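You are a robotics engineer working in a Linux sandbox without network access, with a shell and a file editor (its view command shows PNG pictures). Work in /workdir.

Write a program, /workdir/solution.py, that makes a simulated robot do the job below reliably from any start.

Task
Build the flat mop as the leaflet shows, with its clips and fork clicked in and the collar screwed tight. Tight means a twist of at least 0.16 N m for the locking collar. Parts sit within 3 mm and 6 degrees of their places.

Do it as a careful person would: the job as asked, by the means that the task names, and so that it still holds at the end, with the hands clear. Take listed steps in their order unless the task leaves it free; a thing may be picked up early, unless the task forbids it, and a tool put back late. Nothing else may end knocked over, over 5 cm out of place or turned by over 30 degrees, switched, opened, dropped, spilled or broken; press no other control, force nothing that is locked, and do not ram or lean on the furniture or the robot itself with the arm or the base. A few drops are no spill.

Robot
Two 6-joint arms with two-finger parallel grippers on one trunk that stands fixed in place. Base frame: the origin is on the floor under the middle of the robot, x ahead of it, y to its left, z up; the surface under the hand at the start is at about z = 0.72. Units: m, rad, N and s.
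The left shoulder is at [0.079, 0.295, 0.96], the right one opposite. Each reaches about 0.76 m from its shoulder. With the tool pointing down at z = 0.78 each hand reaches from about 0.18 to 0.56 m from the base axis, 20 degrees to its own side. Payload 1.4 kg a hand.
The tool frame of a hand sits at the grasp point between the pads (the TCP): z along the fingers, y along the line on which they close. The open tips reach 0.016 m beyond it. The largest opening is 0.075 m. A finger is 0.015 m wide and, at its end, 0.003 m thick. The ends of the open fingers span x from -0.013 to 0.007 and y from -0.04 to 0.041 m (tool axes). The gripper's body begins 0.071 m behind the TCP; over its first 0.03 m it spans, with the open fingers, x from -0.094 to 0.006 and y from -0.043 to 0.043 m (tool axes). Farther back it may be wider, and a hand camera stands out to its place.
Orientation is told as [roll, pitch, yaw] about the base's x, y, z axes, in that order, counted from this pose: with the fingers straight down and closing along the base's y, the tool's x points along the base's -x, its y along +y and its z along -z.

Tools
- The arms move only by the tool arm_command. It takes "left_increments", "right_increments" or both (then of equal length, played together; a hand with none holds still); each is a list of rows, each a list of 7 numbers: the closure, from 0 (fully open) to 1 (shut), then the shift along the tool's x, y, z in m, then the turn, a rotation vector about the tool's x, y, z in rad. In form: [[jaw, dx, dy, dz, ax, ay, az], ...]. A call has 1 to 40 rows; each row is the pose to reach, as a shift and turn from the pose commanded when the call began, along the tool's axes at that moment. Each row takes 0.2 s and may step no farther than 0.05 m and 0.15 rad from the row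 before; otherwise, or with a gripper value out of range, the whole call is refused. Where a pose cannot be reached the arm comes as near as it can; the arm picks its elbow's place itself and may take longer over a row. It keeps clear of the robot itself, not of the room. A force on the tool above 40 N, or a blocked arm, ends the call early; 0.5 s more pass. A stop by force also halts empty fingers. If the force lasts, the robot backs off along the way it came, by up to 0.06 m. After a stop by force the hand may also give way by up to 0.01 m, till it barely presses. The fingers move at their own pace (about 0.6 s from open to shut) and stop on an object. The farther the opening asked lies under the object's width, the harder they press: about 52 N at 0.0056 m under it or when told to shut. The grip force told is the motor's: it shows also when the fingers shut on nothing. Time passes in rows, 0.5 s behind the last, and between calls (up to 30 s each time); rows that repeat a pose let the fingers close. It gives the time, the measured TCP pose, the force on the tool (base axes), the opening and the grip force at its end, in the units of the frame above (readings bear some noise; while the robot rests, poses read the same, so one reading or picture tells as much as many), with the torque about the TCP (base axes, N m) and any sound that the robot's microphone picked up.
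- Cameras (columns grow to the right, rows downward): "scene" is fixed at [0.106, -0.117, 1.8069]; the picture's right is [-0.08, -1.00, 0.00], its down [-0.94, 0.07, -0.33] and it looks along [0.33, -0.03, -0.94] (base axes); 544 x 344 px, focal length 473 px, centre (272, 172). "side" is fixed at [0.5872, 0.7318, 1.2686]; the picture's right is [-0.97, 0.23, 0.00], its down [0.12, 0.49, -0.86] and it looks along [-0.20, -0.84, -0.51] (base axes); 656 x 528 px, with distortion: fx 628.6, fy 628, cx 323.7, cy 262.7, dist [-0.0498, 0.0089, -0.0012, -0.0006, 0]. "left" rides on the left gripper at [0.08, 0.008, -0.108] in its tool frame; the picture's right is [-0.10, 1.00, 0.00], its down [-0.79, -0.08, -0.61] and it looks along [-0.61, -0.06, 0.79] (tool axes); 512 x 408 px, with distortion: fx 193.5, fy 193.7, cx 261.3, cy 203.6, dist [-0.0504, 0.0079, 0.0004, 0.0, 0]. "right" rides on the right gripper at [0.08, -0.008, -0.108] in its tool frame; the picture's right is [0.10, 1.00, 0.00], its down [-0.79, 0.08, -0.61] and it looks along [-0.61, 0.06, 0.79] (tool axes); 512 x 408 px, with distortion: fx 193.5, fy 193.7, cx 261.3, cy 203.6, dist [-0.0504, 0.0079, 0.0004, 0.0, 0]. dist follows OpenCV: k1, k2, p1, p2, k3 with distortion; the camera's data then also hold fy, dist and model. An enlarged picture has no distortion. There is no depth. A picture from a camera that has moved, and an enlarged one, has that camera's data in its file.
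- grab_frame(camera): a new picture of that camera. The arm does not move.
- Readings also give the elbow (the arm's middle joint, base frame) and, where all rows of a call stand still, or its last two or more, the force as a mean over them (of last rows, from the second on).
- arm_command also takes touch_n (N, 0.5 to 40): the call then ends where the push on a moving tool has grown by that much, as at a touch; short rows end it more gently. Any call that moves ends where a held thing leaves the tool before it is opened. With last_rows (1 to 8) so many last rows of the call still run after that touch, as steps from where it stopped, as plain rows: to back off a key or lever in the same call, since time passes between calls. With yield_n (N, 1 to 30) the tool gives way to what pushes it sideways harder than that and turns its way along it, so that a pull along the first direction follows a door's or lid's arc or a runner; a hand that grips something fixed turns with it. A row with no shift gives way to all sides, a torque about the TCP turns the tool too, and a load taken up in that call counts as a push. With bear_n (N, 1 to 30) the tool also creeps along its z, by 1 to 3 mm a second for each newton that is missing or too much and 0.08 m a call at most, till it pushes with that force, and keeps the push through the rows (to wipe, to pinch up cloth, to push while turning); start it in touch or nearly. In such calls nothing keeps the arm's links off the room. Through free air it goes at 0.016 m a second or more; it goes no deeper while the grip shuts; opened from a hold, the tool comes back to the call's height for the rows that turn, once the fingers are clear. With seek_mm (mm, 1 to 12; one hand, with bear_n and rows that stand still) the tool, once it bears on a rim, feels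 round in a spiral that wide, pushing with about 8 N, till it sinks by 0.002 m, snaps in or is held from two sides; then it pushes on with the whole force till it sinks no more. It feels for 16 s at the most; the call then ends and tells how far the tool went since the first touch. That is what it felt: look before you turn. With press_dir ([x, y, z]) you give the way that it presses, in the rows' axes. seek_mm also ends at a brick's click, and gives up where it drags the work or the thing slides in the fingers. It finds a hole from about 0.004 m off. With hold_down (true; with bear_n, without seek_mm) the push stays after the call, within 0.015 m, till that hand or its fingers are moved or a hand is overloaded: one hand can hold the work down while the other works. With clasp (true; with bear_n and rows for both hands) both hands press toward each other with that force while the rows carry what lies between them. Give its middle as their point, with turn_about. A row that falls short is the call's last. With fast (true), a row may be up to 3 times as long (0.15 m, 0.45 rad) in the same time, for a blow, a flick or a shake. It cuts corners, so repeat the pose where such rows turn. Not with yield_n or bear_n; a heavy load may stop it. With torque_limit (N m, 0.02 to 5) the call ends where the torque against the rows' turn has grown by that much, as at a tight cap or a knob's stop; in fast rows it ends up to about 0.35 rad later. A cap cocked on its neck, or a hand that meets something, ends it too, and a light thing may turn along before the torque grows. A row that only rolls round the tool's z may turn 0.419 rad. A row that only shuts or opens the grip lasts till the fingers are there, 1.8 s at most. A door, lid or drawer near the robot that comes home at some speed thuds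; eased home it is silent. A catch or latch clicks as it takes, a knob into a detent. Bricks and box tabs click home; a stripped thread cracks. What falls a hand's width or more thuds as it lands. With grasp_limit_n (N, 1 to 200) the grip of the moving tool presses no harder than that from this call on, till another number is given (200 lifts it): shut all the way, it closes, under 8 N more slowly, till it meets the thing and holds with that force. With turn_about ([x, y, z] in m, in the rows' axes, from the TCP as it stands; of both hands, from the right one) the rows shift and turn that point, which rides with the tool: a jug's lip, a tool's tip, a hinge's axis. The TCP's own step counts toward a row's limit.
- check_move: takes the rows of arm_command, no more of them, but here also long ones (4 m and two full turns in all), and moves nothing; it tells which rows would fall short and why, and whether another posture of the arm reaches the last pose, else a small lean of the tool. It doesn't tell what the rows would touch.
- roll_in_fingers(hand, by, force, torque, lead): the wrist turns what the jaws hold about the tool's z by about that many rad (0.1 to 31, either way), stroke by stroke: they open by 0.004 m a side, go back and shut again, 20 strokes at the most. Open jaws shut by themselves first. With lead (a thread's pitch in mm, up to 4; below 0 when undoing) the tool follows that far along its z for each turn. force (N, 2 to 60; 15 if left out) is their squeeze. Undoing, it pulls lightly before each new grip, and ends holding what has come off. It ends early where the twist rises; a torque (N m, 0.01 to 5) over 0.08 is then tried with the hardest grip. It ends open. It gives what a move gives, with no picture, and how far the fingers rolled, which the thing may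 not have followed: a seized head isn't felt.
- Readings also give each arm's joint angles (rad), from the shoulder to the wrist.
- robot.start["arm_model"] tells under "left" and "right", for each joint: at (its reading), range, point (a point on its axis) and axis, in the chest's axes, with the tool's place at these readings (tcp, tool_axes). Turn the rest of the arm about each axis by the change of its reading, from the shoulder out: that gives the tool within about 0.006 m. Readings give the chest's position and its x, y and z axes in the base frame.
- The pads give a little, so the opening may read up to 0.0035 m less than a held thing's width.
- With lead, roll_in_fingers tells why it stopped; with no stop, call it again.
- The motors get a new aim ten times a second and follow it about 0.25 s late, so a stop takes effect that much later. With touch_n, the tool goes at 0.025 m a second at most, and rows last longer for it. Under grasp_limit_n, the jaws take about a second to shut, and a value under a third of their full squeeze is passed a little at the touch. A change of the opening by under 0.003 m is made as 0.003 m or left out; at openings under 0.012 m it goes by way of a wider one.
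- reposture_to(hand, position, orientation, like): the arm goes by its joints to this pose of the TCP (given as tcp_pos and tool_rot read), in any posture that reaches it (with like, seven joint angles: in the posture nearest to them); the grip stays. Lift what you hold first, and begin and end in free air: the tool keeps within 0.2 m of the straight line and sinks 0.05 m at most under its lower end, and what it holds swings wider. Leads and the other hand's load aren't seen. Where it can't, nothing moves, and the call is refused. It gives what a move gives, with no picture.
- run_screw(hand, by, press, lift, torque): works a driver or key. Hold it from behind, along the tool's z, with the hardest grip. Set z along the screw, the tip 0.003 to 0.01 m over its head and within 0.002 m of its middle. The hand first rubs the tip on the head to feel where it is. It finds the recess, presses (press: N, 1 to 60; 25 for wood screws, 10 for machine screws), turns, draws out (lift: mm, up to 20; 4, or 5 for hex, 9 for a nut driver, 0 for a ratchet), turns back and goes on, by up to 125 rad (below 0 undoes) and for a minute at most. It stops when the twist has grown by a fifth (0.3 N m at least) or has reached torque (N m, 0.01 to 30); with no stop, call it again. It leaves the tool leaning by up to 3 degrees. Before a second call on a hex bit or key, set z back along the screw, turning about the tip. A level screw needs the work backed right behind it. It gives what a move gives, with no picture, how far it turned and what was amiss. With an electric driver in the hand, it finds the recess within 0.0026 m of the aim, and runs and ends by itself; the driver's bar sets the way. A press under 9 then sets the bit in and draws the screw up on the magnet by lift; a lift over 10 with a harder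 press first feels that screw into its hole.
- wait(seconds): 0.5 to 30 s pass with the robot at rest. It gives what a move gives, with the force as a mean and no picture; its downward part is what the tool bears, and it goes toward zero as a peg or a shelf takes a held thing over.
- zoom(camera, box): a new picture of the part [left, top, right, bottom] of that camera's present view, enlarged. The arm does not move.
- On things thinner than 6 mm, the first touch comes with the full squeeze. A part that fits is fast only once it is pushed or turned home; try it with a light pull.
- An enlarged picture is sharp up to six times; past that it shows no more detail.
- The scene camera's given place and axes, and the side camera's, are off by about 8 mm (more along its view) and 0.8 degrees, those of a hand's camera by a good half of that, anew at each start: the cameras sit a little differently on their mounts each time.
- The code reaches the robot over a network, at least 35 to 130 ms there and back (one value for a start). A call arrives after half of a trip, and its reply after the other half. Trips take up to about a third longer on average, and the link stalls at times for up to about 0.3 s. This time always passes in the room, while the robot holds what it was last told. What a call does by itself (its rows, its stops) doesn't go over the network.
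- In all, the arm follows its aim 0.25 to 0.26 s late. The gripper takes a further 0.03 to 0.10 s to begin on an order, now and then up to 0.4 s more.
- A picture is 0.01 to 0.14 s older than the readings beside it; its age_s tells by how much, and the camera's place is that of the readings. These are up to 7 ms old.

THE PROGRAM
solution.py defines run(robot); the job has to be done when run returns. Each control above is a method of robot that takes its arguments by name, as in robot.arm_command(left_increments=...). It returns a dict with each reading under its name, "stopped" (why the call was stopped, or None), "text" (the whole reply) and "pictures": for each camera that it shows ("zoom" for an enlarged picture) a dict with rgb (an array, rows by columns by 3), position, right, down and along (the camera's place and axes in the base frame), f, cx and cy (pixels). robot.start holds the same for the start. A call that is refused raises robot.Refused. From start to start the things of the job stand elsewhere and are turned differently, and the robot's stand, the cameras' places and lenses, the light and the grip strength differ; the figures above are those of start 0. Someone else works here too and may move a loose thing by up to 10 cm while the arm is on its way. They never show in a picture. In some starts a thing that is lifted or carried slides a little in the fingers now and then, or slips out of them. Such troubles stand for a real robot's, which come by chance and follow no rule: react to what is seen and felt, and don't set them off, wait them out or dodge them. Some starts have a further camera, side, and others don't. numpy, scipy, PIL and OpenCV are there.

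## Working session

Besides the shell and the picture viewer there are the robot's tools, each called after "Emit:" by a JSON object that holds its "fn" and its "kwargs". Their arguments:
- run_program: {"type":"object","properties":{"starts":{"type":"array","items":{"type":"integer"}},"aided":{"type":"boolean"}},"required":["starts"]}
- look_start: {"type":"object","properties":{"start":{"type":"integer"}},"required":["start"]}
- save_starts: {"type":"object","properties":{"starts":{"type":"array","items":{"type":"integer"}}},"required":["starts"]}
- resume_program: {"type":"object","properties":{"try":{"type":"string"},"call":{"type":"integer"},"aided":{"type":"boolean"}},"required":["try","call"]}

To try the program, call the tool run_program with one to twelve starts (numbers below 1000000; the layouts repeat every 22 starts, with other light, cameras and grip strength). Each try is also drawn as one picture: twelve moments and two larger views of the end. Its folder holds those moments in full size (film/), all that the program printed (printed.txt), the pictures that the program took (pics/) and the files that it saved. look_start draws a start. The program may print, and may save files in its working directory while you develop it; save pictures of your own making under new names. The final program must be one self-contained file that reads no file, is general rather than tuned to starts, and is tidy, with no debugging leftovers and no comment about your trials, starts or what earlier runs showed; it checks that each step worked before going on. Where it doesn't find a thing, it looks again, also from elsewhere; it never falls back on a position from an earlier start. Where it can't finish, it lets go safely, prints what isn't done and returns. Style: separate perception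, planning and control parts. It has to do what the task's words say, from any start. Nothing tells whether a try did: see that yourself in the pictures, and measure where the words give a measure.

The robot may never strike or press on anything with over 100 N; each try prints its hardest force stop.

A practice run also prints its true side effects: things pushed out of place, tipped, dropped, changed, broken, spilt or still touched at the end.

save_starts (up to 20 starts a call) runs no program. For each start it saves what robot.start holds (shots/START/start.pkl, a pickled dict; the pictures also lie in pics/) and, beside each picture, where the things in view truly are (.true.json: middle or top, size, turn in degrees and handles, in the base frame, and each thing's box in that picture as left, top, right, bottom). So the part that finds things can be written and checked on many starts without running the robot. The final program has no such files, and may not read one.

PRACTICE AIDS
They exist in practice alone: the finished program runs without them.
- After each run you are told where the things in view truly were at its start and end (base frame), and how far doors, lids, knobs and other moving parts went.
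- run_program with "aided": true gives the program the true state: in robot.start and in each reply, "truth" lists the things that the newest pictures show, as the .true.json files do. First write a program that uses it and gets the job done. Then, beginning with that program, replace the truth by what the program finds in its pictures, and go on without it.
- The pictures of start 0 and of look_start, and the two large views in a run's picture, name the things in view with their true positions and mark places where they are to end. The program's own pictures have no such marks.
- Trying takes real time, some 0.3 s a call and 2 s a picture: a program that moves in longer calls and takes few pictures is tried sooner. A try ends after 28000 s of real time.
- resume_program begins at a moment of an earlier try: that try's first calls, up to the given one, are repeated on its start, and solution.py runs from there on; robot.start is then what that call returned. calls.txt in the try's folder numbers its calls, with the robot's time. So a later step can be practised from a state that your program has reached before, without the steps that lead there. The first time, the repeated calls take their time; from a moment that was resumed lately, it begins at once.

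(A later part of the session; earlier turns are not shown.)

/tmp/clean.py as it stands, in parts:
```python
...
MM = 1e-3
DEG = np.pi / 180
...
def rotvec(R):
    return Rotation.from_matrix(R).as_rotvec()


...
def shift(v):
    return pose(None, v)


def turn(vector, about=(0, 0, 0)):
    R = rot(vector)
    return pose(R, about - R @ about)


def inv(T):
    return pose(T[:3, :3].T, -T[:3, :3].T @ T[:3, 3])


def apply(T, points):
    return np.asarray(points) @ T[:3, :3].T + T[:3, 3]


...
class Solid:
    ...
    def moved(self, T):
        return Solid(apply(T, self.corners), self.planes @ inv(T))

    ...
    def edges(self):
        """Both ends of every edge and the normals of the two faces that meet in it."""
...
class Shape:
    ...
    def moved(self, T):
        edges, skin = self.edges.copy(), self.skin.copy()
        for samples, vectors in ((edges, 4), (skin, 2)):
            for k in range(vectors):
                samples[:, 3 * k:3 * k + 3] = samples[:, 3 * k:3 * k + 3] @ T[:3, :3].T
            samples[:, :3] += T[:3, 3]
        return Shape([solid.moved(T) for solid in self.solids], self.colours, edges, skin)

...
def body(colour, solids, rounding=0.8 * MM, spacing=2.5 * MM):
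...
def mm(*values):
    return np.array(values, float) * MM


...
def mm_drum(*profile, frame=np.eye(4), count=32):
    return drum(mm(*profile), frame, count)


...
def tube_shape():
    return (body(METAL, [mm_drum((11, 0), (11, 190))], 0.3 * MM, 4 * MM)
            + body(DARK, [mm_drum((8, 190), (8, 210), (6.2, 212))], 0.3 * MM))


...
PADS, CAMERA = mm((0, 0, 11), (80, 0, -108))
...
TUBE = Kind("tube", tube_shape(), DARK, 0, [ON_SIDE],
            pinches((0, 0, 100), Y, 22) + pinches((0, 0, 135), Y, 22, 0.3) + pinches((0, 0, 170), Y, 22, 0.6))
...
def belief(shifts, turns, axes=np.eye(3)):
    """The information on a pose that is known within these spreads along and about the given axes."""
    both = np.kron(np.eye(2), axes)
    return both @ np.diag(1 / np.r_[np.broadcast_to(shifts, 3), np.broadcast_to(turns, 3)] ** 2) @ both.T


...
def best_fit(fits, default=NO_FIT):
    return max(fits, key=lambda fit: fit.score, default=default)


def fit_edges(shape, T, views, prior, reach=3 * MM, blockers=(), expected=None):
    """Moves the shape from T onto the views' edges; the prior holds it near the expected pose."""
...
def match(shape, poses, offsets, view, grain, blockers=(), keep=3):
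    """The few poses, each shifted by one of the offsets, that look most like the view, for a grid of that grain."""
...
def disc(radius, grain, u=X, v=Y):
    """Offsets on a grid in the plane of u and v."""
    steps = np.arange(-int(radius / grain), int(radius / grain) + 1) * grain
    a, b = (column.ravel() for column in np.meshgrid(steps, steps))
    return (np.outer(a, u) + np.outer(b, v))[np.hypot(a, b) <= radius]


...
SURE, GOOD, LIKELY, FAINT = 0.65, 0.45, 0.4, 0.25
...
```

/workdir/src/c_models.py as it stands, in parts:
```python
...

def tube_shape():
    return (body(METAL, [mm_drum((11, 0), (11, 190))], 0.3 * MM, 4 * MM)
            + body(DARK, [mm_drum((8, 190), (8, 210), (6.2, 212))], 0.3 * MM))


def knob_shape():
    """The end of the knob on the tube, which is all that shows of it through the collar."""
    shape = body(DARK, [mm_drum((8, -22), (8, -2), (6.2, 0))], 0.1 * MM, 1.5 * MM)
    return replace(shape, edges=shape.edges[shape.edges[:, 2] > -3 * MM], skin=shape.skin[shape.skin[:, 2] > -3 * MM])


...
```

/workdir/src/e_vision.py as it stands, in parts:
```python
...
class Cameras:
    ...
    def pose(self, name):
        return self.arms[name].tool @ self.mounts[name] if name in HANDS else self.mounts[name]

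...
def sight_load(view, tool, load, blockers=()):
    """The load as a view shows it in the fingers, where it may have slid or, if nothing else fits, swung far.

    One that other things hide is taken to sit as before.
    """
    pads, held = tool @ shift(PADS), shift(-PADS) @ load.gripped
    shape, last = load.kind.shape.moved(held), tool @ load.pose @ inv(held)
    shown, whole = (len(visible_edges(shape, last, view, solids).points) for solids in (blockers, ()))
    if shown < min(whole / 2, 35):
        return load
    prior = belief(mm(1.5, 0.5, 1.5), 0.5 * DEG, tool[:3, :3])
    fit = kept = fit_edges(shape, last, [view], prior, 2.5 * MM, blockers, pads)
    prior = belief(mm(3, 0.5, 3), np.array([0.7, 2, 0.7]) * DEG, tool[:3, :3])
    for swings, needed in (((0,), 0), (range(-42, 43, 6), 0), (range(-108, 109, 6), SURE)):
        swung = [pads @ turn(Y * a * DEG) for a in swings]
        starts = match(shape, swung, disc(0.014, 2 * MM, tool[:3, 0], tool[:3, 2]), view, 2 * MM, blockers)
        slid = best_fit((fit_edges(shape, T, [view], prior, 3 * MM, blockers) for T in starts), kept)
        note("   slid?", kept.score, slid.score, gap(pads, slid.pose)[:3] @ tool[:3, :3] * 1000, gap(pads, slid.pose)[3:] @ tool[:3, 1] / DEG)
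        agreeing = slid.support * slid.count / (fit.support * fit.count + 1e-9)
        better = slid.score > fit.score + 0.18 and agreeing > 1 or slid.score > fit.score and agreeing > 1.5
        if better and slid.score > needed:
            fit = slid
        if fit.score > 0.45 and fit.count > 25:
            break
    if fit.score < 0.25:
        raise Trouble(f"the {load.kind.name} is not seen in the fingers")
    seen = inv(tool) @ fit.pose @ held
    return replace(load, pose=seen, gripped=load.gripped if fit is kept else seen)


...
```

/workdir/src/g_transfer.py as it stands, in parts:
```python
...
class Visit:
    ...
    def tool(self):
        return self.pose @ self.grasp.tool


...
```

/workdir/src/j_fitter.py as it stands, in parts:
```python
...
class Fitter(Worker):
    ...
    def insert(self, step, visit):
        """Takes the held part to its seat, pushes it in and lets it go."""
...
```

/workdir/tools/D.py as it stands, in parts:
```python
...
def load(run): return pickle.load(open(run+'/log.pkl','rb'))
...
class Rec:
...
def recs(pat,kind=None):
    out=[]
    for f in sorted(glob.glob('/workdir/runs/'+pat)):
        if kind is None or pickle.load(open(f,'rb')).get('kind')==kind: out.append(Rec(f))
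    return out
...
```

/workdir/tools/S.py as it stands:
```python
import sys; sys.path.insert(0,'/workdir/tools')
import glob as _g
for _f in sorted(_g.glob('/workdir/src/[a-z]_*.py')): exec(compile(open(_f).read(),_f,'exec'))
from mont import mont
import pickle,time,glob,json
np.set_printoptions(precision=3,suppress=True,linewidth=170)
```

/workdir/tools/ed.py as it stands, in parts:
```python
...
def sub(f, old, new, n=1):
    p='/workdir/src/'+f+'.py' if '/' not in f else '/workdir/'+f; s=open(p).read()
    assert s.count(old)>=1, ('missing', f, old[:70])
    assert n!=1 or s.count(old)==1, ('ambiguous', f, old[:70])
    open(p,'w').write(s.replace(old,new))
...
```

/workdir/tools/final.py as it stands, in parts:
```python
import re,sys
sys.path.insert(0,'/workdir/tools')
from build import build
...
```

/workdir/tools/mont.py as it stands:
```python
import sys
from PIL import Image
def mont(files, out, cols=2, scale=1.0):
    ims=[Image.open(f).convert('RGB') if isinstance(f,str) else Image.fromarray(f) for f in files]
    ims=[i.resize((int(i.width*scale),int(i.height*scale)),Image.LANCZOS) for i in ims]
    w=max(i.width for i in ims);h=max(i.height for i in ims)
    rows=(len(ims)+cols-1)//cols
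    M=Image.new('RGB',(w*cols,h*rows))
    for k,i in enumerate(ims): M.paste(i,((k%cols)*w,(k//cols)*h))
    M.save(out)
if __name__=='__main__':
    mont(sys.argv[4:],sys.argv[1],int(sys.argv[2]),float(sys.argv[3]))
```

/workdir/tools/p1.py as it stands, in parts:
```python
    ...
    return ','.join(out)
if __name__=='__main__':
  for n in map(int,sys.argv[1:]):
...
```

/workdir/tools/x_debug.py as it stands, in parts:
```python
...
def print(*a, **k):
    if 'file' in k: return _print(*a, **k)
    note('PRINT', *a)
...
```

```bash
cd /workdir && cat > /tmp/t7.py <<'EOF'
from D import *
import collections
rs=[]
for pat in ('05*','06*'):
    rs+=recs(pat+'/rec/*_load.pkl','tube')
print(len(rs))
pickle.dump([r.file for r in rs],open('/tmp/tubeload.pkl','wb'))
by=collections.defaultdict(list)
for r in rs: by[r.file.split('/')[3]].append(r)
for k,l in by.items():
    r=l[0]; cam=apply(inv(r.pose),CAMERA); pad=apply(inv(r.pose),PADS)
    print(k,len(l),'h %.0f tilt %.0f view %.1f'%(pad[2]*1e3,np.degrees(np.arctan2(r.pose[0,2],-r.pose[2,2])),np.degrees(np.arctan2(np.hypot(*cam[:2]),cam[2]))), l[-1].truth)
EOF
tools/py /tmp/t7.py; sed -n 20,75p tools/x_debug.py
```

```text
248
050_start29 3 h 99 tilt 63 view 18.1 err [ 2.3 -0.5  0.8] true [0.405, -0.045, 0.932] yaw 49.0 tilt 0
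051_start30 6 h 102 tilt 68 view 20.5 err [-1.6  0.6  0.8] true [0.458, -0.109, 0.931] yaw -123.0 tilt 0
052_start32 4 h 100 tilt 23 view 6.8 err [-7.4 -0.6 -0.1] true [0.434, -0.162, 0.932] yaw 135.0 tilt 1
053_start34 3 h 100 tilt 30 view 2.2 err [-1.2 -1.   0.2] true [0.372, 0.054, 0.932] yaw -29.0 tilt 0
054_start35 4 h 100 tilt 23 view 6.6 err [ 4.2  0.2 -0.5] true [0.402, -0.19, 0.932] yaw 147.0 tilt 1
054_start37 6 h 99 tilt 23 view 6.8 err [ 0.9 -1.5 -0.3] true [0.336, -0.198, 0.932] yaw -52.0 tilt 1
054_start38 5 h 101 tilt 23 view 6.8 err [-17.   -4.9  -0.8] true [0.458, -0.114, 0.932] yaw 166.0 tilt 1
054_start39 6 h 169 tilt -37 view 32.3 err [6.2 5.  0.5] true [0.354, -0.067, 0.931] yaw 12.0 tilt 1
054_start40 6 h 100 tilt 23 view 6.7 err [-4.5 -1.7 -0.8] true [0.384, -0.102, 0.932] yaw -96.0 tilt 0
054_start41 6 h 103 tilt 23 view 6.4 err [-1.5  1.4  0.1] true [0.381, -0.069, 0.931] yaw -171.0 tilt 0
060_start45 5 h 101 tilt 22 view 6.7 err [-7.7 -0.9 -1. ] true [0.397, 0.023, 0.932] yaw -56.0 tilt 2
060_start46 3 h 101 tilt 22 view 6.7 err [ 9.   0.  -0.7] true [0.342, -0.075, 0.93] yaw -16.0 tilt 1
060_start47 4 h 100 tilt 22 view 6.9 err [10.5  4.6  0.2] true [0.4, -0.066, 0.933] yaw 173.0 tilt 1
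060_start48 3 h 99 tilt 26 view 4.6 err [-7.   1.9 -1.5] true [0.327, -0.047, 0.933] yaw 114.0 tilt 1
060_start49 5 h 99 tilt 23 view 6.8 err [ 1.2 -0.2 -0.2] true [0.409, -0.108, 0.931] yaw 178.0 tilt 0
060_start50 4 h 99 tilt 22 view 7.1 err [-5.   2.9 -0.2] true [0.378, -0.111, 0.932] yaw 78.0 tilt 1
060_start51 3 h 98 tilt 23 view 6.8 err [ 2.2  1.3 -0.3] true [0.405, -0.046, 0.931] yaw -43.0 tilt 1
060_start52 4 h 100 tilt 22 view 6.9 err [-1.4  1.4 -0. ] true [0.457, -0.11, 0.932] yaw -59.0 tilt 0
061_start53 6 h 100 tilt 23 view 6.7 err [ 5.  -0.  -0.8] true [0.347, -0.415, 0.932] yaw 136.0 tilt 2
061_start54 4 h 100 tilt 23 view 6.7 err [-8.   1.4  0.2] true [0.372, -0.195, 0.931] yaw 135.0 tilt 1
061_start55 6 h 98 tilt 23 view 7.1 err [-5.4  1.   0.8] true [0.494, -0.126, 0.929] yaw -41.0 tilt 0
061_start56 3 h 98 tilt 34 view 0.1 err [ 0.1 -0.   0.9] true [0.374, 0.054, 0.929] yaw -164.0 tilt 0
061_start57 4 h 100 tilt 22 view 6.8 err [ 3.9  0.2 -0.5] true [0.403, -0.191, 0.932] yaw 146.0 tilt 1
061_start58 5 h 98 tilt 22 view 6.7 err [-3.8 -0.7 -0. ] true [0.356, -0.055, 0.931] yaw -20.0 tilt 0
061_start59 6 h 100 tilt 23 view 6.8 err [ 0.4 -2.3 -1.2] true [0.336, -0.197, 0.933] yaw -49.0 tilt 0
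061_start60 3 h 99 tilt 22 view 6.7 err [-17.7  -5.1   0.1] true [0.46, -0.113, 0.932] yaw 166.0 tilt 0
061_start61 3 h 172 tilt -38 view 32.3 err [6.3 4.2 0.4] true [0.353, -0.066, 0.931] yaw 11.0 tilt 0
061_start62 3 h 99 tilt 23 view 6.5 err [-4.9 -1.8  0.2] true [0.381, -0.104, 0.931] yaw -96.0 tilt 1
061_start63 6 h 100 tilt 22 view 6.9 err [-0.7  1.3  0.2] true [0.381, -0.069, 0.931] yaw -172.0 tilt 1
062_start66 5 h 99 tilt 22 view 6.8 err [ 4.2 -0.8  0. ] true [0.462, -0.094, 0.931] yaw -59.0 tilt 1
062_start67 9 h 100 tilt 23 view 6.9 err [-5.3  0.  -0.2] true [0.396, 0.024, 0.932] yaw -25.0 tilt 2
062_start68 3 h 99 tilt 22 view 6.8 err [10.3 -0.5 -0.1] true [0.341, -0.075, 0.932] yaw -15.0 tilt 1
062_start69 5 h 99 tilt 23 view 7.0 err [10.   4.8  1. ] true [0.401, -0.063, 0.929] yaw -172.0 tilt 1
062_start70 5 h 100 tilt 22 view 6.8 err [-7.6  1.9  0.4] true [0.326, -0.041, 0.931] yaw 114.0 tilt 0
062_start71 6 h 99 tilt 23 view 6.8 err [ 1.1  0.7 -0.2] true [0.409, -0.108, 0.932] yaw 178.0 tilt 0
062_start72 3 h 100 tilt 23 view 6.4 err [-2.3  1.1 -0.4] true [0.379, -0.113, 0.933] yaw -72.0 tilt 1
062_start73 5 h 100 tilt 23 view 6.5 err [1.4 1.  0.2] true [0.406, -0.046, 0.93] yaw -43.0 tilt 0
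062_start74 6 h 100 tilt 23 view 6.9 err [-0.1  0.3  0.1] true [0.459, -0.109, 0.932] yaw -75.0 tilt 0
062_start75 5 h 102 tilt 23 view 6.7 err [ 4.3  0.  -1. ] true [0.349, -0.416, 0.932] yaw 136.0 tilt 1
063_start76 3 h 100 tilt 23 view 6.4 err [-8.7  0.6 -0.3] true [0.432, -0.164, 0.932] yaw 135.0 tilt 0
063_start77 5 h 98 tilt 22 view 6.8 err [-6.3  0.7  1. ] true [0.49, -0.126, 0.93] yaw 108.0 tilt 1
063_start78 3 h 99 tilt 34 view 0.0 err [ 1.2 -2.   0.2] true [0.371, 0.056, 0.931] yaw -28.0 tilt 1
063_start79 5 h 100 tilt 23 view 6.7 err [ 5.1 -0.5 -0.7] true [0.401, -0.189, 0.932] yaw 146.0 tilt 1
063_start80 6 h 99 tilt 22 view 6.7 err [-4.   0.9 -0. ] true [0.362, -0.063, 0.931] yaw -169.0 tilt 0
063_start81 4 h 102 tilt 23 view 6.8 err [ 1.3 -1.6 -0.4] true [0.336, -0.2, 0.932] yaw 101.0 tilt 1
063_start82 5 h 100 tilt 22 view 6.8 err [-16.2  -6.4  -0.3] true [0.457, -0.111, 0.931] yaw -44.0 tilt 1
063_start83 6 h 98 tilt 49 view 8.9 err [3.9 2.6 0.4] true [0.355, -0.064, 0.93] yaw -33.0 tilt 0
063_start84 4 h 100 tilt 23 view 6.5 err [-3.3 -2.  -0.9] true [0.383, -0.102, 0.932] yaw -97.0 tilt 1
063_start85 6 h 99 tilt 23 view 6.6 err [-1.7  1.4  0.5] true [0.382, -0.07, 0.932] yaw -171.0 tilt 0
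066_start92 5 h 100 tilt 23 view 6.7 err [-8.3  3.1 -0.8] true [0.328, -0.043, 0.933] yaw 114.0 tilt 0
066_start95 6 h 99 tilt 26 view 4.7 err [1.2 1.5 1.1] true [0.409, -0.046, 0.932] yaw -43.0 tilt 0
068_start21 3 h 99 tilt 22 view 6.6 err [ 4.  -1.   0.2] true [0.353, -0.144, 0.932] yaw -91.0 tilt 2
068_start65 6 h 100 tilt 23 view 6.5 err [3.8 0.2 0.4] true [0.353, -0.148, 0.932] yaw -90.0 tilt 2
Link.call = _logged
KN={'mop plate':PLATE,'cloth clip':CLIP,'swivel fork':FORK,'handle socket':SOCKET,'pivot pin':PIN,'handle tube':TUBE,'locking collar':COLLAR,'handle stand':STAND}
def _truth(kind, middle):
    name = [n for n, k in KN.items() if k is kind]
    ts = _TRUTH.get(name[0], []) if name else []
    if not ts: return ''
    ts = [t for n, t in ts if n >= ts[-1][0] - (8 if kind is CLIP else 0)]
    t = min(ts[::-1], key=lambda t: np.linalg.norm(t['centre'] - middle))
    return 'err %s true %s yaw %s tilt %s' % (((middle - t['centre']) * 1000).round(1), t['centre'], t['yaw'], t['tilt'])
def _save(view, shape, T, txt, blockers=()):
    im = ((np.clip(view.image, 0, 255) / 255) ** 0.65 * 255).astype(np.uint8)
    e = visible_edges(shape, T, view, blockers)
    for p, w in zip(e.uv, e.weight): cv2.circle(im, (int(round(p[0])), int(round(p[1]))), 1, (0, 255, 0) if w == 1 else (255, 0, 255), -1)
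    cv2.putText(im, txt, (4, 22), 0, 0.7, (255, 255, 0), 2)
    cv2.imwrite('fit_%03d_%s.jpg' % (_N[0], txt.split()[0]), im[..., ::-1])
def _plain(x):
    if isinstance(x, View): return dict(_view=cv2.imencode('.png', x.rgb)[1], camera=x.camera, f=x.f, centre=x.centre, chroma=x.table_chroma, blockers=_plain(x.blockers))
    if isinstance(x, Solid): return dict(_solid=x.corners.astype(np.float32), planes=x.planes.astype(np.float32))
    if isinstance(x, (list, tuple)): return [_plain(y) for y in x]
    return x
_vinit = View.__init__
def _vkeep(self, rgb, *a, **k): _vinit(self, rgb, *a, **k); self.rgb = rgb
View.__init__ = _vkeep
def _record(tag, **k):
    os.makedirs('rec', exist_ok=True); pickle.dump({n: _plain(v) for n, v in k.items()}, open('rec/%03d_%s.pkl' % (_N[0], tag), 'wb'))
_fit = fit_edges
def fit_edges(shape, T, views, *a, **k):
    f = _fit(shape, T, views, *a, **k); _FITS.append((f, shape, views)); del _FITS[:-40]; return f
def _wrap(name, last=False):
    inner = globals()[name]
    def outer(*a, **k):
        del _FITS[:]
        res = None
        try:
            res = inner(*a, **k); return res
        finally:
            if _FITS:
                f, shape, views = _FITS[-1] if last else max(_FITS, key=lambda x: x[0].score)
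                if name == 'sight_load':
                    _record('load', view=a[0], tool=a[1], kind=a[2].kind.name, pose=a[2].pose, gripped=a[2].gripped, width=a[2].width, blockers=a[3], result=res and res.pose, truth=_truth(a[2].kind, apply(a[1] @ a[2].pose, a[2].kind.middle)))
                    if res is not None: f = min((x[0] for x in _FITS), key=lambda f: np.abs(inv(a[1]) @ f.pose @ shift(-PADS) @ a[2].gripped - res.pose).max())
                if name == 'sight_thing':
                    _record('thing', view=views[0], kind=a[3].kind.name, pose=a[3].pose, result=f.pose, blockers=a[1].blockers(a[3]), truth=_truth(a[3].kind, apply(f.pose, a[3].kind.middle)))
                    if res is not None: f = min((x[0] for x in _FITS), key=lambda f: np.abs(f.pose - res[0]).max())
                txt = '%s %.2f %.2f n%d' % (name.split('_')[1], f.support, f.colour, f.count)
                _save(views[-1], shape, f.pose, txt)
                extra = ''
                if name == 'sight_thing': extra = a[3].kind.name + ' ' + _truth(a[3].kind, apply(f.pose, a[3].kind.middle)) + ' yaw %.1f' % np.degrees(heading(f.pose[:3, 0]))
                if name == 'sight_tube': extra = gap(a[1], f.pose)[3:] / DEG; _record('tube', view=a[0], foot=a[1], blockers=a[2])
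                if name == 'fit_plate': extra = _truth(PLATE, apply(f.pose, PLATE.middle)) + ' yaw %.1f' % np.degrees(heading(f.pose[:3, 0]))
                if name == 'sight_load': extra = gap(a[1] @ shift(PADS), f.pose); extra = str(np.r_[extra[:3] @ a[1][:3, :3] * 1000, extra[3:] @ a[1][:3, :3] / DEG]) + ' ' + _truth(a[2].kind, apply(f.pose @ shift(-PADS) @ a[2].gripped, a[2].kind.middle))
                note(' ', txt, extra)
    globals()[name] = outer
_wrap('sight_thing'); _wrap('sight_tube'); _wrap('fit_plate'); _wrap('sight_load'); _wrap('find_plate'); _wrap('fit_fingertips')
_first = Transfer.solve
def _first_logged(self, *a, **k):
```

```bash
cd /workdir && cat > /tmp/t8.py <<'EOF'
from D import *
import S, collections
from multiprocessing import Pool
files=pickle.load(open('/tmp/tubeload.pkl','rb'))
knob=body(CLOTH,[mm_drum((8, 190), (8, 210), (6.2, 212))], 0.3 * MM,1.5*MM)
full=body(METAL, [mm_drum((11, 0), (11, 190))], 0.3 * MM, 4 * MM)+knob
nofoot=replace(full,edges=full.edges[full.edges[:,2]>0.002])
def job(f):
    r=Rec(f); tool=r.tool; old=r.result if r.result is not None else r.pose
    pads,held=tool@shift(PADS),shift(-PADS)@r.gripped
    prior=belief(mm(3,1,3),np.array([1,2,1])*DEG,tool[:3,:3]); out=[]
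    last=tool@old@inv(held)
    for sh in (full,nofoot):
        shape=sh.moved(held)
        st=match(shape,[pads@turn(Y*a*DEG) for a in range(-9,10,3)],disc(0.014,2*MM,tool[:3,0],tool[:3,2]),r.view,2*MM,r.blockers)
        fit=best_fit(fit_edges(shape,T,[r.view],prior,3*MM,r.blockers) for T in st+[last])
        fit=fit_edges(shape,fit.pose,[r.view],prior,1.5*MM,r.blockers)
        P=inv(tool)@fit.pose@held; d=inv(old)@P
        out.append(np.r_[fit.score,d[:3,3]*1e3,rotvec(d[:3,:3])[:2]/DEG, np.degrees(np.arctan2(P[0,2],-P[2,2]))])
    return f,np.degrees(np.arctan2(old[0,2],-old[2,2])),out
if __name__=='__main__':
    with Pool(8) as p: res=p.map(job,files)
    pickle.dump(res,open('/tmp/t8.pkl','wb'))
    for f,t,o in res[-130:]:
        print(f.split('/')[3],f[-12:-9],'%.1f'%t,' | '.join('%.2f  %5.1f %5.1f %5.1f  %4.1f %4.1f  %.1f'%tuple(x) for x in o))
EOF
nproc; time tools/py /tmp/t8.py
```

```text
2
061_start61 495 -37.3 0.92   -0.0  -0.0   0.0   0.0 -0.3  -37.0 | 0.92   -1.1  -0.1   0.0  -0.0  0.2  -37.5
061_start61 502 -37.3 0.94   -0.0   0.0   0.0   0.0 -0.4  -36.9 | 0.94   -0.5  -0.0   0.0   0.0 -0.3  -37.0
061_start62 494 22.5 0.78   -2.3   0.2   0.2   0.1  0.7  21.8 | 0.75   -0.3  -0.0   0.2  -0.0  0.1  22.4
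061_start62 497 22.1 0.87   -0.1   0.5   0.1   0.2 -0.1  22.2 | 0.83    0.7   1.0   0.1   0.3 -0.3  22.4
061_start62 502 21.9 0.89   -0.1   0.4   0.1   0.1 -0.1  22.0 | 0.84    1.2   0.8   0.1   0.3 -0.5  22.4
061_start63 448 22.0 0.82    0.1  -0.2   0.2  -0.1 -0.1  22.2 | 0.81    0.6  -0.3   0.2  -0.1 -0.3  22.3
061_start63 453 22.2 0.90   -0.2   0.1   0.2   0.0  0.1  22.1 | 0.90   -0.2   0.1   0.2   0.0  0.0  22.1
061_start63 459 21.8 0.89   -0.4  -0.1   0.2  -0.0  0.1  21.7 | 0.86    1.3   1.2   0.2   0.4 -0.4  22.2
061_start63 466 22.2 0.89   -2.2  -1.2   0.1  -0.3  0.6  21.6 | 0.88   -0.3  -0.0   0.1   0.0  0.1  22.1
061_start63 472 21.8 0.92   -0.0  -0.4   0.2  -0.1 -0.0  21.8 | 0.88    1.3   1.1   0.2   0.3 -0.4  22.2
061_start63 480 22.2 0.89   -2.1  -1.3   0.1  -0.4  0.6  21.6 | 0.87   -0.1   0.3   0.1   0.1  0.0  22.2
062_start66 423 22.4 0.83    0.7   0.3   0.4   0.1 -0.2  22.6 | 0.82    0.5   0.0   0.4   0.0 -0.2  22.6
062_start66 426 22.7 0.87    0.1   0.1   0.4   0.1 -0.0  22.8 | 0.86   -0.1   0.2   0.4   0.1  0.0  22.7
062_start66 430 22.2 0.86    0.1  -0.1   0.5   0.0 -0.1  22.3 | 0.84    1.4   0.2   0.5   0.1 -0.5  22.7
062_start66 436 22.0 0.89    0.0  -0.0   0.5   0.0 -0.1  22.1 | 0.86    1.8   0.5   0.5   0.2 -0.7  22.6
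062_start66 439 21.8 0.90   -0.0   0.0   0.5   0.1 -0.2  21.9 | 0.88    2.5   0.6   0.5   0.2 -0.9  22.6
062_start67 508 23.0 0.82    0.0   0.3   0.1   0.1  0.0  23.0 | 0.83   -1.4   0.1   0.1   0.0  0.4  22.6
062_start67 511 22.8 0.84   -0.1   0.4   0.5   0.2  0.0  22.8 | 0.85   -0.6   0.5   0.5   0.2  0.2  22.6
062_start67 516 22.4 0.87   -0.5   0.7   0.6   0.2  0.1  22.3 | 0.84    0.6   0.9   0.6   0.3 -0.2  22.6
062_start67 520 22.1 0.88   -0.2   0.3   0.4   0.1 -0.0  22.1 | 0.85    1.6   0.8   0.5   0.3 -0.5  22.6
062_start67 523 21.8 0.89   -0.2   0.3   0.4   0.1 -0.1  21.9 | 0.87    2.1   1.0   0.5   0.3 -0.8  22.6
062_start67 529 22.0 0.86   -2.1   0.6   0.3   0.2  0.5  21.4 | 0.86    1.8   1.2   0.5   0.4 -0.6  22.6
062_start67 548 22.8 0.83    5.8   0.9   1.0   0.3 -1.9  24.7 | 0.81    6.2   1.0   1.0   0.4 -2.0  24.8
062_start67 556 22.8 0.79   -0.0   0.8   0.4   0.3 -0.2  23.1 | 0.86    5.7   1.4   0.6   0.5 -1.8  24.7
062_start67 562 22.7 0.78   -0.2   0.9   0.4   0.3 -0.2  23.0 | 0.85    6.3   1.0   0.5   0.3 -2.0  24.8
062_start68 391 23.1 0.78    0.1   0.1   0.8   0.1 -0.1  23.2 | 0.78   -0.9   0.2   0.8   0.1  0.2  22.9
062_start68 394 21.9 0.87    3.6  -0.7   0.4  -0.2 -1.2  23.1 | 0.87    3.6  -0.6   0.4  -0.2 -1.2  23.1
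062_start68 401 21.7 0.88    4.2  -0.1   0.5  -0.0 -1.4  23.1 | 0.87    4.0  -0.0   0.5   0.0 -1.4  23.0
062_start69 444 22.4 0.88   -2.5  -1.7  -0.0  -0.5  0.8  21.6 | 0.88   -2.8  -2.1  -0.0  -0.6  0.8  21.5
062_start69 449 22.1 0.86   -0.2   0.1   0.0   0.1  0.1  22.1 | 0.85    0.1   0.5   0.0   0.2 -0.0  22.2
062_start69 452 22.0 0.91   -0.6   0.1   0.0   0.1  0.1  21.9 | 0.89    0.1   0.7   0.0   0.2 -0.1  22.1
062_start69 456 22.0 0.85   -0.3  -0.1   0.0   0.0  0.1  21.9 | 0.84    0.3   0.6   0.0   0.2 -0.1  22.1
062_start69 461 21.9 0.89   -1.1   0.2   0.0   0.1  0.3  21.6 | 0.86    0.7   1.1   0.1   0.4 -0.2  22.2
062_start70 447 22.9 0.85   -0.0   0.3   0.6   0.1 -0.0  22.9 | 0.87   -1.3   0.3   0.6   0.1  0.4  22.6
062_start70 451 22.7 0.84    0.2  -0.1   0.0  -0.0 -0.0  22.8 | 0.83   -0.1  -0.5   0.0  -0.1  0.0  22.7
062_start70 458 22.5 0.82    0.1  -0.0   0.1  -0.0 -0.0  22.5 | 0.79    0.5  -0.1   0.2  -0.0 -0.2  22.6
062_start70 464 22.5 0.84    0.1  -0.1   0.1  -0.0 -0.0  22.5 | 0.81    0.6  -0.0   0.1  -0.0 -0.2  22.7
062_start70 468 22.3 0.84    0.1  -0.1   0.1  -0.0 -0.1  22.4 | 0.81    1.2   0.1   0.1   0.0 -0.4  22.7
062_start71 428 22.0 0.90   -2.7  -0.2  -0.7  -0.0  0.7  21.3 | 0.86   -0.4  -0.1  -0.7  -0.0  0.1  21.9
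062_start71 433 21.9 0.88   -0.3   0.2  -0.0   0.1  0.0  21.9 | 0.88    0.0   0.2  -0.0   0.1 -0.1  22.0
062_start71 438 21.9 0.92   -2.0   0.3   0.1   0.1  0.5  21.3 | 0.89    0.0   0.6   0.2   0.2 -0.1  21.9
062_start71 446 22.0 0.91   -2.3   0.0   0.3   0.1  0.6  21.3 | 0.89   -0.3   0.5   0.3   0.2  0.0  21.9
062_start71 454 21.9 0.90   -0.3   0.1   0.2   0.1  0.0  21.8 | 0.88    0.0   0.2   0.2   0.1 -0.1  21.9
062_start71 458 21.8 0.91   -1.5   0.5   0.3   0.2  0.4  21.4 | 0.90    0.3   0.9   0.3   0.3 -0.1  21.9
062_start72 407 23.2 0.86    0.1   0.3   0.8   0.1 -0.1  23.3 | 0.87   -0.9   0.2   0.8   0.1  0.2  23.0
062_start72 410 22.0 0.90   -0.1  -0.1   0.5   0.0 -0.2  22.2 | 0.87    2.8   1.0   0.6   0.3 -1.0  23.1
062_start72 416 21.9 0.90   -0.2   0.1   0.6   0.1 -0.2  22.1 | 0.88    3.2   0.6   0.7   0.2 -1.2  23.1
062_start73 437 22.9 0.82    0.1  -0.2  -0.0  -0.1 -0.0  23.0 | 0.80   -0.5  -0.8  -0.1  -0.3  0.2  22.8
062_start73 440 22.9 0.87   -4.1  -0.3  -0.2  -0.1  1.2  21.7 | 0.85   -0.3  -0.2  -0.1  -0.1  0.1  22.9
062_start73 445 22.5 0.87   -0.1  -0.2   0.1  -0.1  0.0  22.5 | 0.85    1.1   0.3   0.2   0.1 -0.3  22.8
062_start73 451 22.4 0.87   -0.1  -0.2   0.1  -0.1  0.0  22.4 | 0.86    1.5   0.5   0.2   0.2 -0.5  22.8
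062_start73 456 22.2 0.87   -0.1  -0.3   0.1  -0.1  0.0  22.1 | 0.86    2.1   0.3   0.2   0.1 -0.6  22.8
062_start74 362 22.0 0.91   -2.3  -1.0  -0.1  -0.3  0.7  21.3 | 0.87   -1.1  -0.6  -0.1  -0.2  0.4  21.6
062_start74 365 21.6 0.88   -0.3  -0.2  -0.0  -0.0  0.0  21.6 | 0.85    1.0  -0.2   0.1  -0.0 -0.4  22.0
062_start74 369 22.0 0.88   -2.1  -0.8   0.1  -0.2  0.6  21.4 | 0.85   -0.0  -0.1   0.1  -0.0 -0.0  22.0
062_start74 374 21.5 0.89   -0.4  -0.3   0.1  -0.1  0.0  21.5 | 0.88    0.6   0.1   0.1   0.1 -0.2  21.8
062_start74 377 21.9 0.90   -2.3  -0.9   0.1  -0.2  0.6  21.3 | 0.87   -0.3  -0.1   0.1   0.0  0.0  21.9
062_start74 382 22.0 0.91   -1.4  -1.2   0.1  -0.4  0.4  21.6 | 0.89   -0.6  -0.5   0.1  -0.2  0.2  21.8
062_start75 324 22.8 0.91   -2.3  -0.3   0.3  -0.1  0.7  22.1 | 0.91   -0.9  -0.2   0.3  -0.0  0.3  22.6
062_start75 329 22.6 0.79   -0.1   0.1   0.8   0.1 -0.0  22.6 | 0.80   -1.1  -0.3   0.8  -0.1  0.3  22.3
062_start75 333 22.3 0.81   -0.3   0.3   0.8   0.1 -0.0  22.3 | 0.80   -0.1   0.6   0.8   0.3 -0.1  22.3
062_start75 338 21.9 0.82   -0.3   0.1   0.8   0.1 -0.0  21.9 | 0.82    0.9   0.7   0.9   0.3 -0.4  22.3
062_start75 343 21.6 0.81   -0.4   0.1   0.8   0.1 -0.1  21.7 | 0.80    1.9   0.8   0.9   0.3 -0.7  22.3
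063_start76 510 22.4 0.89   -0.1  -0.2   0.1  -0.1  0.1  22.4 | 0.89   -0.3  -0.3   0.1  -0.1  0.1  22.3
063_start76 515 22.3 0.83   -0.2   0.1   0.4   0.0  0.0  22.3 | 0.86   -1.2   0.1   0.4   0.1  0.3  22.0
063_start76 521 22.4 0.90   -1.7   0.2   0.4   0.1  0.5  21.9 | 0.87   -1.2   0.3   0.4   0.1  0.3  22.0
063_start77 610 22.8 0.81    0.1   0.2  -0.1   0.1 -0.0  22.8 | 0.81   -0.9   0.1  -0.1   0.0  0.3  22.5
063_start77 614 22.6 0.81    0.2  -0.1  -0.2  -0.0 -0.1  22.7 | 0.80    0.3  -0.3  -0.2  -0.1 -0.1  22.7
063_start77 620 22.0 0.83    0.1  -0.2  -0.3  -0.0 -0.2  22.2 | 0.77    1.9   0.2  -0.2   0.1 -0.7  22.8
063_start77 628 22.1 0.88    0.0  -0.1  -0.2   0.0 -0.1  22.2 | 0.81    1.8   0.5  -0.1   0.2 -0.7  22.7
063_start77 636 21.9 0.87   -0.0  -0.2  -0.1  -0.0 -0.1  22.0 | 0.81    2.5   0.7  -0.0   0.3 -0.9  22.8
063_start78 423 33.9 0.84    0.1   2.4  -0.0   0.7 -0.0  33.9 | 0.84    0.1   2.4  -0.0   0.7 -0.0  33.9
063_start78 426 33.8 0.88    1.2   1.3  -0.0   0.4 -0.3  34.1 | 0.88    1.2   1.3  -0.0   0.4 -0.3  34.1
063_start78 431 33.8 0.91    0.7   1.6  -0.0   0.4 -0.2  34.0 | 0.91    0.7   1.6  -0.0   0.4 -0.2  34.0
063_start79 397 22.9 0.84   -0.0   0.1   0.4   0.0  0.0  22.9 | 0.84   -0.9  -0.5   0.4  -0.1  0.3  22.6
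063_start79 402 22.9 0.91   -2.7  -0.9   0.4  -0.2  0.7  22.2 | 0.90   -0.1   0.1   0.4   0.1 -0.0  22.9
063_start79 409 22.3 0.90   -0.0  -0.2   0.5  -0.0 -0.2  22.5 | 0.89    1.5   0.4   0.5   0.2 -0.6  22.9
063_start79 412 22.0 0.91   -0.2  -0.3   0.9   0.1 -0.2  22.2 | 0.88    2.1   0.8   0.9   0.4 -0.9  22.9
063_start79 418 21.9 0.91   -0.2  -0.2   1.0   0.1 -0.2  22.1 | 0.87    2.2   0.9   1.0   0.4 -0.9  22.8
063_start80 373 22.5 0.81    0.0   0.2  -0.1   0.1 -0.0  22.5 | 0.81   -0.8   0.0  -0.1   0.0  0.3  22.2
063_start80 378 22.4 0.89   -4.5  -0.1   0.2  -0.0  1.4  21.0 | 0.91   -0.5   0.4   0.3   0.1  0.2  22.2
063_start80 382 21.7 0.93   -0.2   0.1   0.1   0.1 -0.1  21.8 | 0.90    1.4   0.4   0.1   0.1 -0.5  22.3
063_start80 386 21.5 0.92   -0.3   0.1   0.2   0.1 -0.1  21.6 | 0.90    1.9   0.5   0.3   0.2 -0.7  22.2
063_start80 391 22.4 0.92   -3.7  -0.3   0.1  -0.1  1.0  21.3 | 0.90   -0.5   0.2   0.2   0.1  0.1  22.3
063_start80 395 21.8 0.92   -0.1   0.1  -0.0   0.1 -0.1  21.9 | 0.91    1.3   0.3   0.0   0.1 -0.5  22.3
063_start81 388 23.0 0.85    0.0   0.3   0.7   0.1  0.0  23.0 | 0.85   -1.3   0.1   0.7   0.1  0.4  22.6
063_start81 392 22.4 0.86    0.0  -0.2  -0.1  -0.1 -0.0  22.4 | 0.85    0.7  -0.5  -0.1  -0.2 -0.2  22.5
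063_start81 398 22.2 0.86   -0.1  -0.2  -0.2  -0.0 -0.0  22.2 | 0.86    1.0  -0.0  -0.1  -0.0 -0.3  22.5
063_start81 402 22.0 0.82    0.0  -0.3  -0.3  -0.1 -0.1  22.1 | 0.82    1.8   0.2  -0.2   0.1 -0.6  22.6
063_start82 355 22.8 0.87    0.0   0.0   0.2   0.0 -0.0  22.8 | 0.88   -0.9  -0.1   0.2  -0.0  0.3  22.5
063_start82 358 22.7 0.88   -0.0   0.1   0.7   0.1  0.0  22.7 | 0.87   -0.7   0.1   0.7   0.1  0.2  22.6
063_start82 365 22.1 0.89   -0.1   0.2   0.6   0.1 -0.1  22.1 | 0.85    1.7   0.6   0.7   0.2 -0.6  22.7
063_start82 370 21.7 0.87   -0.2   0.2   0.7   0.1 -0.1  21.8 | 0.85    2.4   0.8   0.8   0.3 -0.9  22.6
063_start82 376 21.6 0.86   -0.3   0.1   0.8   0.1 -0.1  21.8 | 0.83    2.8   0.8   0.9   0.3 -1.0  22.6
063_start83 405 48.4 0.78    0.2  -1.5   0.1  -0.9  0.1  48.3 | 0.79    1.6  -1.8   0.1  -1.0 -0.3  48.7
063_start83 408 48.3 0.81   -0.1  -0.0  -0.0  -0.0  0.0  48.3 | 0.84    0.9  -0.4   0.1  -0.1 -0.2  48.5
063_start83 413 48.8 0.88    0.4  -0.2   0.2  -0.0  0.0  48.8 | 0.84   -0.8   0.1   0.2   0.1  0.3  48.5
063_start83 419 48.4 0.84    0.1  -0.1   0.1  -0.0  0.0  48.3 | 0.84    0.8  -0.3   0.1  -0.1 -0.2  48.5
063_start83 423 48.8 0.86    0.3  -0.2   0.2  -0.0  0.0  48.8 | 0.83   -0.7  -0.0   0.2   0.0  0.3  48.5
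063_start83 427 49.0 0.85    0.5  -0.3   0.2  -0.1 -0.0  49.0 | 0.84   -1.6   0.2   0.2   0.1  0.5  48.4
063_start84 441 22.9 0.93    0.1  -0.1  -0.1  -0.0  0.0  22.9 | 0.93   -0.5  -0.3  -0.1  -0.1  0.2  22.7
063_start84 444 22.3 0.91   -0.0  -0.0  -0.1  -0.0 -0.1  22.3 | 0.90    1.3   0.2  -0.1   0.1 -0.5  22.7
063_start84 448 22.0 0.90   -0.1  -0.1  -0.1  -0.0 -0.1  22.1 | 0.91    2.0   0.3   0.0   0.1 -0.7  22.7
063_start84 452 21.9 0.91   -0.1  -0.1  -0.0  -0.0 -0.1  22.0 | 0.93    2.6   0.3   0.0   0.1 -0.9  22.7
063_start85 399 22.0 0.80   -0.3  -0.2   0.0  -0.0  0.1  22.0 | 0.77   -0.4  -0.4   0.0  -0.1  0.1  21.9
063_start85 404 22.0 0.88   -0.4  -0.0   0.1   0.0  0.1  21.9 | 0.88   -0.2   0.0   0.1   0.0  0.1  21.9
063_start85 411 21.7 0.85   -0.5   0.1   0.2   0.1  0.1  21.6 | 0.83    0.3   0.3   0.2   0.1 -0.1  21.8
063_start85 416 22.1 0.86   -2.6  -0.4   0.2  -0.1  0.8  21.3 | 0.84   -0.9   0.0   0.2   0.0  0.3  21.8
063_start85 424 21.9 0.86   -0.6   0.2   0.1   0.1  0.2  21.7 | 0.84   -0.5  -0.1   0.1  -0.0  0.1  21.7
063_start85 430 21.8 0.85   -1.0   0.4   0.3   0.1  0.3  21.5 | 0.82   -0.3   0.4   0.3   0.1  0.1  21.7
066_start92 437 22.9 0.85   -0.1   0.3   0.6   0.1 -0.0  22.9 | 0.86   -0.9   0.2   0.6   0.1  0.2  22.7
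066_start92 441 22.5 0.91   -0.0  -0.1   0.2  -0.0 -0.0  22.5 | 0.89    0.6  -0.0   0.2  -0.0 -0.2  22.7
066_start92 446 22.2 0.92   -0.1   0.0   0.5   0.1 -0.0  22.2 | 0.88    1.3   0.5   0.5   0.2 -0.4  22.6
066_start92 454 22.1 0.92   -0.1  -0.1   0.2   0.0 -0.1  22.1 | 0.88    1.8   0.6   0.2   0.2 -0.6  22.7
066_start92 460 21.9 0.92   -0.2  -0.1   0.9   0.1 -0.1  21.9 | 0.87    2.3   1.0   0.9   0.4 -0.8  22.7
066_start95 481 26.3 0.83   -0.0   0.1  -0.1  -0.1 -0.0  26.3 | 0.77   -1.5  -1.8  -0.1  -0.6  0.4  25.9
066_start95 484 26.3 0.82   -3.8  -2.4  -0.8  -0.7  1.2  25.1 | 0.88   -1.7  -1.3  -0.7  -0.4  0.5  25.8
066_start95 488 26.1 0.86   -0.2   0.0  -0.7  -0.0  0.1  25.9 | 0.86   -1.3  -1.4  -0.7  -0.4  0.4  25.6
066_start95 496 25.9 0.82   -0.2  -0.1  -0.9  -0.1  0.1  25.8 | 0.87   -1.0  -2.0  -0.9  -0.6  0.4  25.5
066_start95 504 25.9 0.88   -0.2  -0.3  -0.6  -0.1  0.1  25.8 | 0.85   -0.5  -0.6  -0.6  -0.2  0.2  25.7
066_start95 510 26.4 0.84   -0.0  -0.1  -0.9  -0.1  0.1  26.3 | 0.87   -2.1  -1.3  -1.0  -0.4  0.7  25.7
068_start21 377 22.5 0.83   -0.3  -0.3   0.3  -0.0 -0.0  22.5 | 0.86    1.8   0.5   0.3   0.2 -0.6  23.1
068_start21 380 21.4 0.80   -0.6   0.3   0.3   0.1 -0.1  21.5 | 0.85    5.3   0.3   0.4   0.1 -1.7  23.1
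068_start21 386 21.2 0.79   -0.6   0.2   0.4   0.1 -0.1  21.3 | 0.85    6.1   0.3   0.5   0.1 -2.0  23.1
068_start65 463 22.8 0.85    0.0   0.2   0.0   0.1  0.0  22.7 | 0.88   -1.2  -0.2   0.1  -0.1  0.4  22.4
068_start65 466 22.0 0.90    0.1  -0.2  -0.1  -0.0 -0.1  22.1 | 0.88    1.8   0.2  -0.0   0.1 -0.6  22.6
068_start65 472 21.6 0.90   -0.1  -0.1   0.0   0.0 -0.2  21.8 | 0.88    2.6   0.4   0.1   0.2 -0.9  22.6
068_start65 491 22.4 0.89    3.1   0.8  -0.0   0.3 -1.0  23.4 | 0.90    2.3   0.6  -0.0   0.2 -0.8  23.1
068_start65 495 22.1 0.91    0.1  -0.0  -0.2   0.0 -0.2  22.3 | 0.91    3.1   0.5  -0.0   0.2 -1.1  23.2
068_start65 501 22.0 0.88    0.0  -0.0  -0.1   0.0 -0.2  22.2 | 0.89    3.5   0.8   0.1   0.3 -1.2  23.2
real	0m43.680s
user	1m24.514s
sys	0m1.266s
```

```bash
cd /workdir && for r in 062_start66 062_start67 062_start68 062_start69 062_start72 062_start73 062_start75 063_start76 063_start77 063_start78 063_start79 063_start82 063_start84 063_start85 066_start92 066_start95 068_start21 068_start65; do echo "$r: $(awk '/The pin is on/{f=1} f' runs/$r/log.txt | grep -E 'IN tube|^ *[0-9]* *hop|nudged|The tube is on' | awk '/The tube is on/{exit} {print}' | cut -c1-90 | sed 's/IN tube entered//; s/of 12.0//' | tr '\n' ';' | cut -c1-420)"; done
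```

```text
062_start66: [441 66s]  10.003 00 [-0.3 -0.6 -0.6];
062_start67: [531 85s]  0.838 00 [-0.2 -4.8 -7.4];[532 85s]   nudged 1.557 [ 0.8  0.7 -4.7];[536 85s]  0.938 00 [ 0.5 -0.9 -4.5];[537 85s]   nudged 1.644 [-0.1 -1.2 -4.3];[542 85s]  0.592 00 [-1.  -3.4 -5.6];[543 85s]   nudged 1.432 [ 0.7 -0.9 -4.1];[564 86s]  0.560 00 [-0.1 -2.2 -5.8];[565 86s]   nudged 1.452 [ 1.9  1.7 -3.6];[571 86s]  12.334 00 [ 0.2 -0.  -0. ];
062_start68: [403 51s]  0.759 00 [ 0.2 -1.8 -7.2];[404 51s]   nudged 11.450 [-0.1  0.8 -0.1];
062_start69: [463 75s]  11.719 00 [ 0.7 -1.3 -0.6];
062_start72: [418 53s]  -0.344 00 [-1.  -1.5 -7. ];[419 53s]   nudged 0.846 [ 1.9  0.5 -4. ];[424 53s]  10.480 00 [ 0.1  0.3 -0.5];
062_start73: [458 66s]  11.761 00 [-0.  -0.1 -0.8];
062_start75: [345 53s]  11.740 00 [ 0.5 -0.4  0.6];
063_start76: [523 82s]  11.691 00 [ 0.5 -0.5  1. ];
063_start77: [638 73s]  12.926 00 [ 0.3  0.5 -0.4];
063_start78: [433 66s]  -0.006 00 [-0.7  0.2 -4.9];[434 66s]   nudged 0.657 [ 1.5  0.6 -4. ];[443 66s]  -0.052 00 [-0.2  0.4 -3.6];[444 66s]   nudged 0.489 [ 2.4  0.5 -2.4];[450 66s]  13.390 00 [-1.  -0.9  0.2];
063_start79: [420 76s]  11.170 00 [-0.1 -0.6 -0.4];
063_start82: [378 58s]  10.730 00 [-0.1  0.1 -0.5];
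063_start84: [454 56s]  11.807 00 [-0.1  0.5  0.5];
063_start85: [432 83s]  12.992 00 [ 0.5 -0.1  0.4];
066_start92: [462 59s]  12.294 00 [-0.2  0.8  0.6];
066_start95: [512 62s]  12.913 00 [-0.4  0.1  0.2];
068_start21: [388 55s]  0.342 00 [ 0.6 -3.5 -7.3];[389 55s]   nudged 0.250 [-2.  -3.9 -6. ];[397 55s]  6.486 00 [ 1.2  0.8 -0.7];[398 55s]   nudged 13.932 [-0.5 -2.1 -1. ];
068_start65: [474 63s]  -0.097 00 [ 0.7 -1.4 -7.2];[475 63s]   nudged 0.021 [ 0.8 -0.2 -4.8];[479 63s]  0.084 00 [-0.1 -1.3 -7.7];[480 63s]   nudged 0.322 [ 0.2  1.  -4.2];[485 63s]  -0.016 00 [-0.2 -2.  -8. ];[486 63s]   nudged 0.390 [-0.7 -0.1 -5.1];[503 64s]  0.520 00 [-0.1 -2.5 -6.7];[504 64s]   nudged 0.724 [ 0.4 -0.3 -5.2];[509 64s]  10.789 00 [ 1.2  1.6 -0.1];
```

```bash
cd /workdir && cp -r src src_bak_067 && grep -n "CLOTH" src/*.py | cut -c1-140 && cat > /tmp/e1.py <<'EOF'
import sys; sys.path.insert(0,'/workdir/tools')
from ed import sub
sub('c_models','''def knob_shape():''','''def end_on_tube_shape():
    """The tube as seen from just over its knob. Its shiny foot is left out, as it melts into the rim below it."""
    shape = tube_shape(PLAIN, 1.5 * MM)
    return replace(shape, edges=shape.edges[shape.edges[:, 2] > 2 * MM])


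def knob_shape():''')
sub('c_models','''def tube_shape():
    return (body(METAL, [mm_drum((11, 0), (11, 190))], 0.3 * MM, 4 * MM)
            + body(DARK, [mm_drum((8, 190), (8, 210), (6.2, 212))], 0.3 * MM))''','''def tube_shape(knob_colour=DARK, spacing=2.5 * MM):
    return (body(METAL, [mm_drum((11, 0), (11, 190))], 0.3 * MM, 4 * MM)
            + body(knob_colour, [mm_drum((8, 190), (8, 210), (6.2, 212))], 0.3 * MM, spacing))''')
sub('e_vision','''    shape, last = load.kind.shape.moved(held), tool @ load.pose @ inv(held)
''','''    end_on = load.kind is TUBE and np.hypot(*apply(inv(load.pose), CAMERA)[:2]) < 0.055
    shape, last = (end_on_tube_shape() if end_on else load.kind.shape).moved(held), tool @ load.pose @ inv(held)
''')
sub('e_vision','''    for swings, needed in (((0,), 0), (range(-42, 43, 6), 0), (range(-108, 109, 6), SURE)):
''','''    near = range(-12, 13, 3) if end_on else [0]
    for swings, needed in ((near, 0), (range(-42, 43, 6), 0), (range(-108, 109, 6), SURE)):
''')
EOF
cat tools/ed.py | head -20; sed -i 's/CLOTH/PLAIN/g' src/*.py && python /tmp/e1.py; cat tools/py
```

```text
src/c_models.py:5:COLOURS = TEAL, YELLOW, RED, DARK, GREY, WOOD, METAL, CLOTH = range(8)
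src/c_models.py:104:    return shape + Shape([cloth], [CLOTH], shape.edges[:0], shape.skin[:0])
src/c_models.py:164:    paper, picture = sheet(CLOTH, (-108, 312), (0, 310), 0), sheet(TEAL, (-86, 86), (14, 80), 1)
src/c_models.py:165:    return picture + Shape([prop], [CLOTH], paper.edges, paper.skin[::12])
src/d_perception.py:69:                METAL: plain * ramp(blue - red, -0.2, -0.05), CLOTH: plain}
import re
def sub(f, old, new, n=1):
    p='/workdir/src/'+f+'.py' if '/' not in f else '/workdir/'+f; s=open(p).read()
    assert s.count(old)>=1, ('missing', f, old[:70])
    assert n!=1 or s.count(old)==1, ('ambiguous', f, old[:70])
    open(p,'w').write(s.replace(old,new))
def define(f, name, new, indent=0):
    """replace a def/class (with its body) by new text"""
    p='/workdir/src/'+f+'.py' if '/' not in f else '/workdir/'+f; L=open(p).read().split('\n'); pre=' '*indent
    idx=[i for i,l in enumerate(L) if re.match(pre+r'(def|class) '+name+r'\b',l)]
    assert len(idx)==1,(f,name,idx)
    i=idx[0]; j=i+1
    while j<len(L) and (not L[j].strip() or L[j].startswith(pre+' ')): j+=1
    while not L[j-1].strip(): j-=1
    if not new.strip():
        while j<len(L) and not L[j].strip(): j+=1
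        L[i:j]=[]
    else:
        new=new.strip('\n')
        if indent and not new.startswith(' '): new='\n'.join(pre+l if l else l for l in new.split('\n'))
#!/bin/bash
OMP_NUM_THREADS=1 OPENBLAS_NUM_THREADS=1 PYTHONPATH=$PYTHONPATH:/workdir/tools exec python "$@"
```

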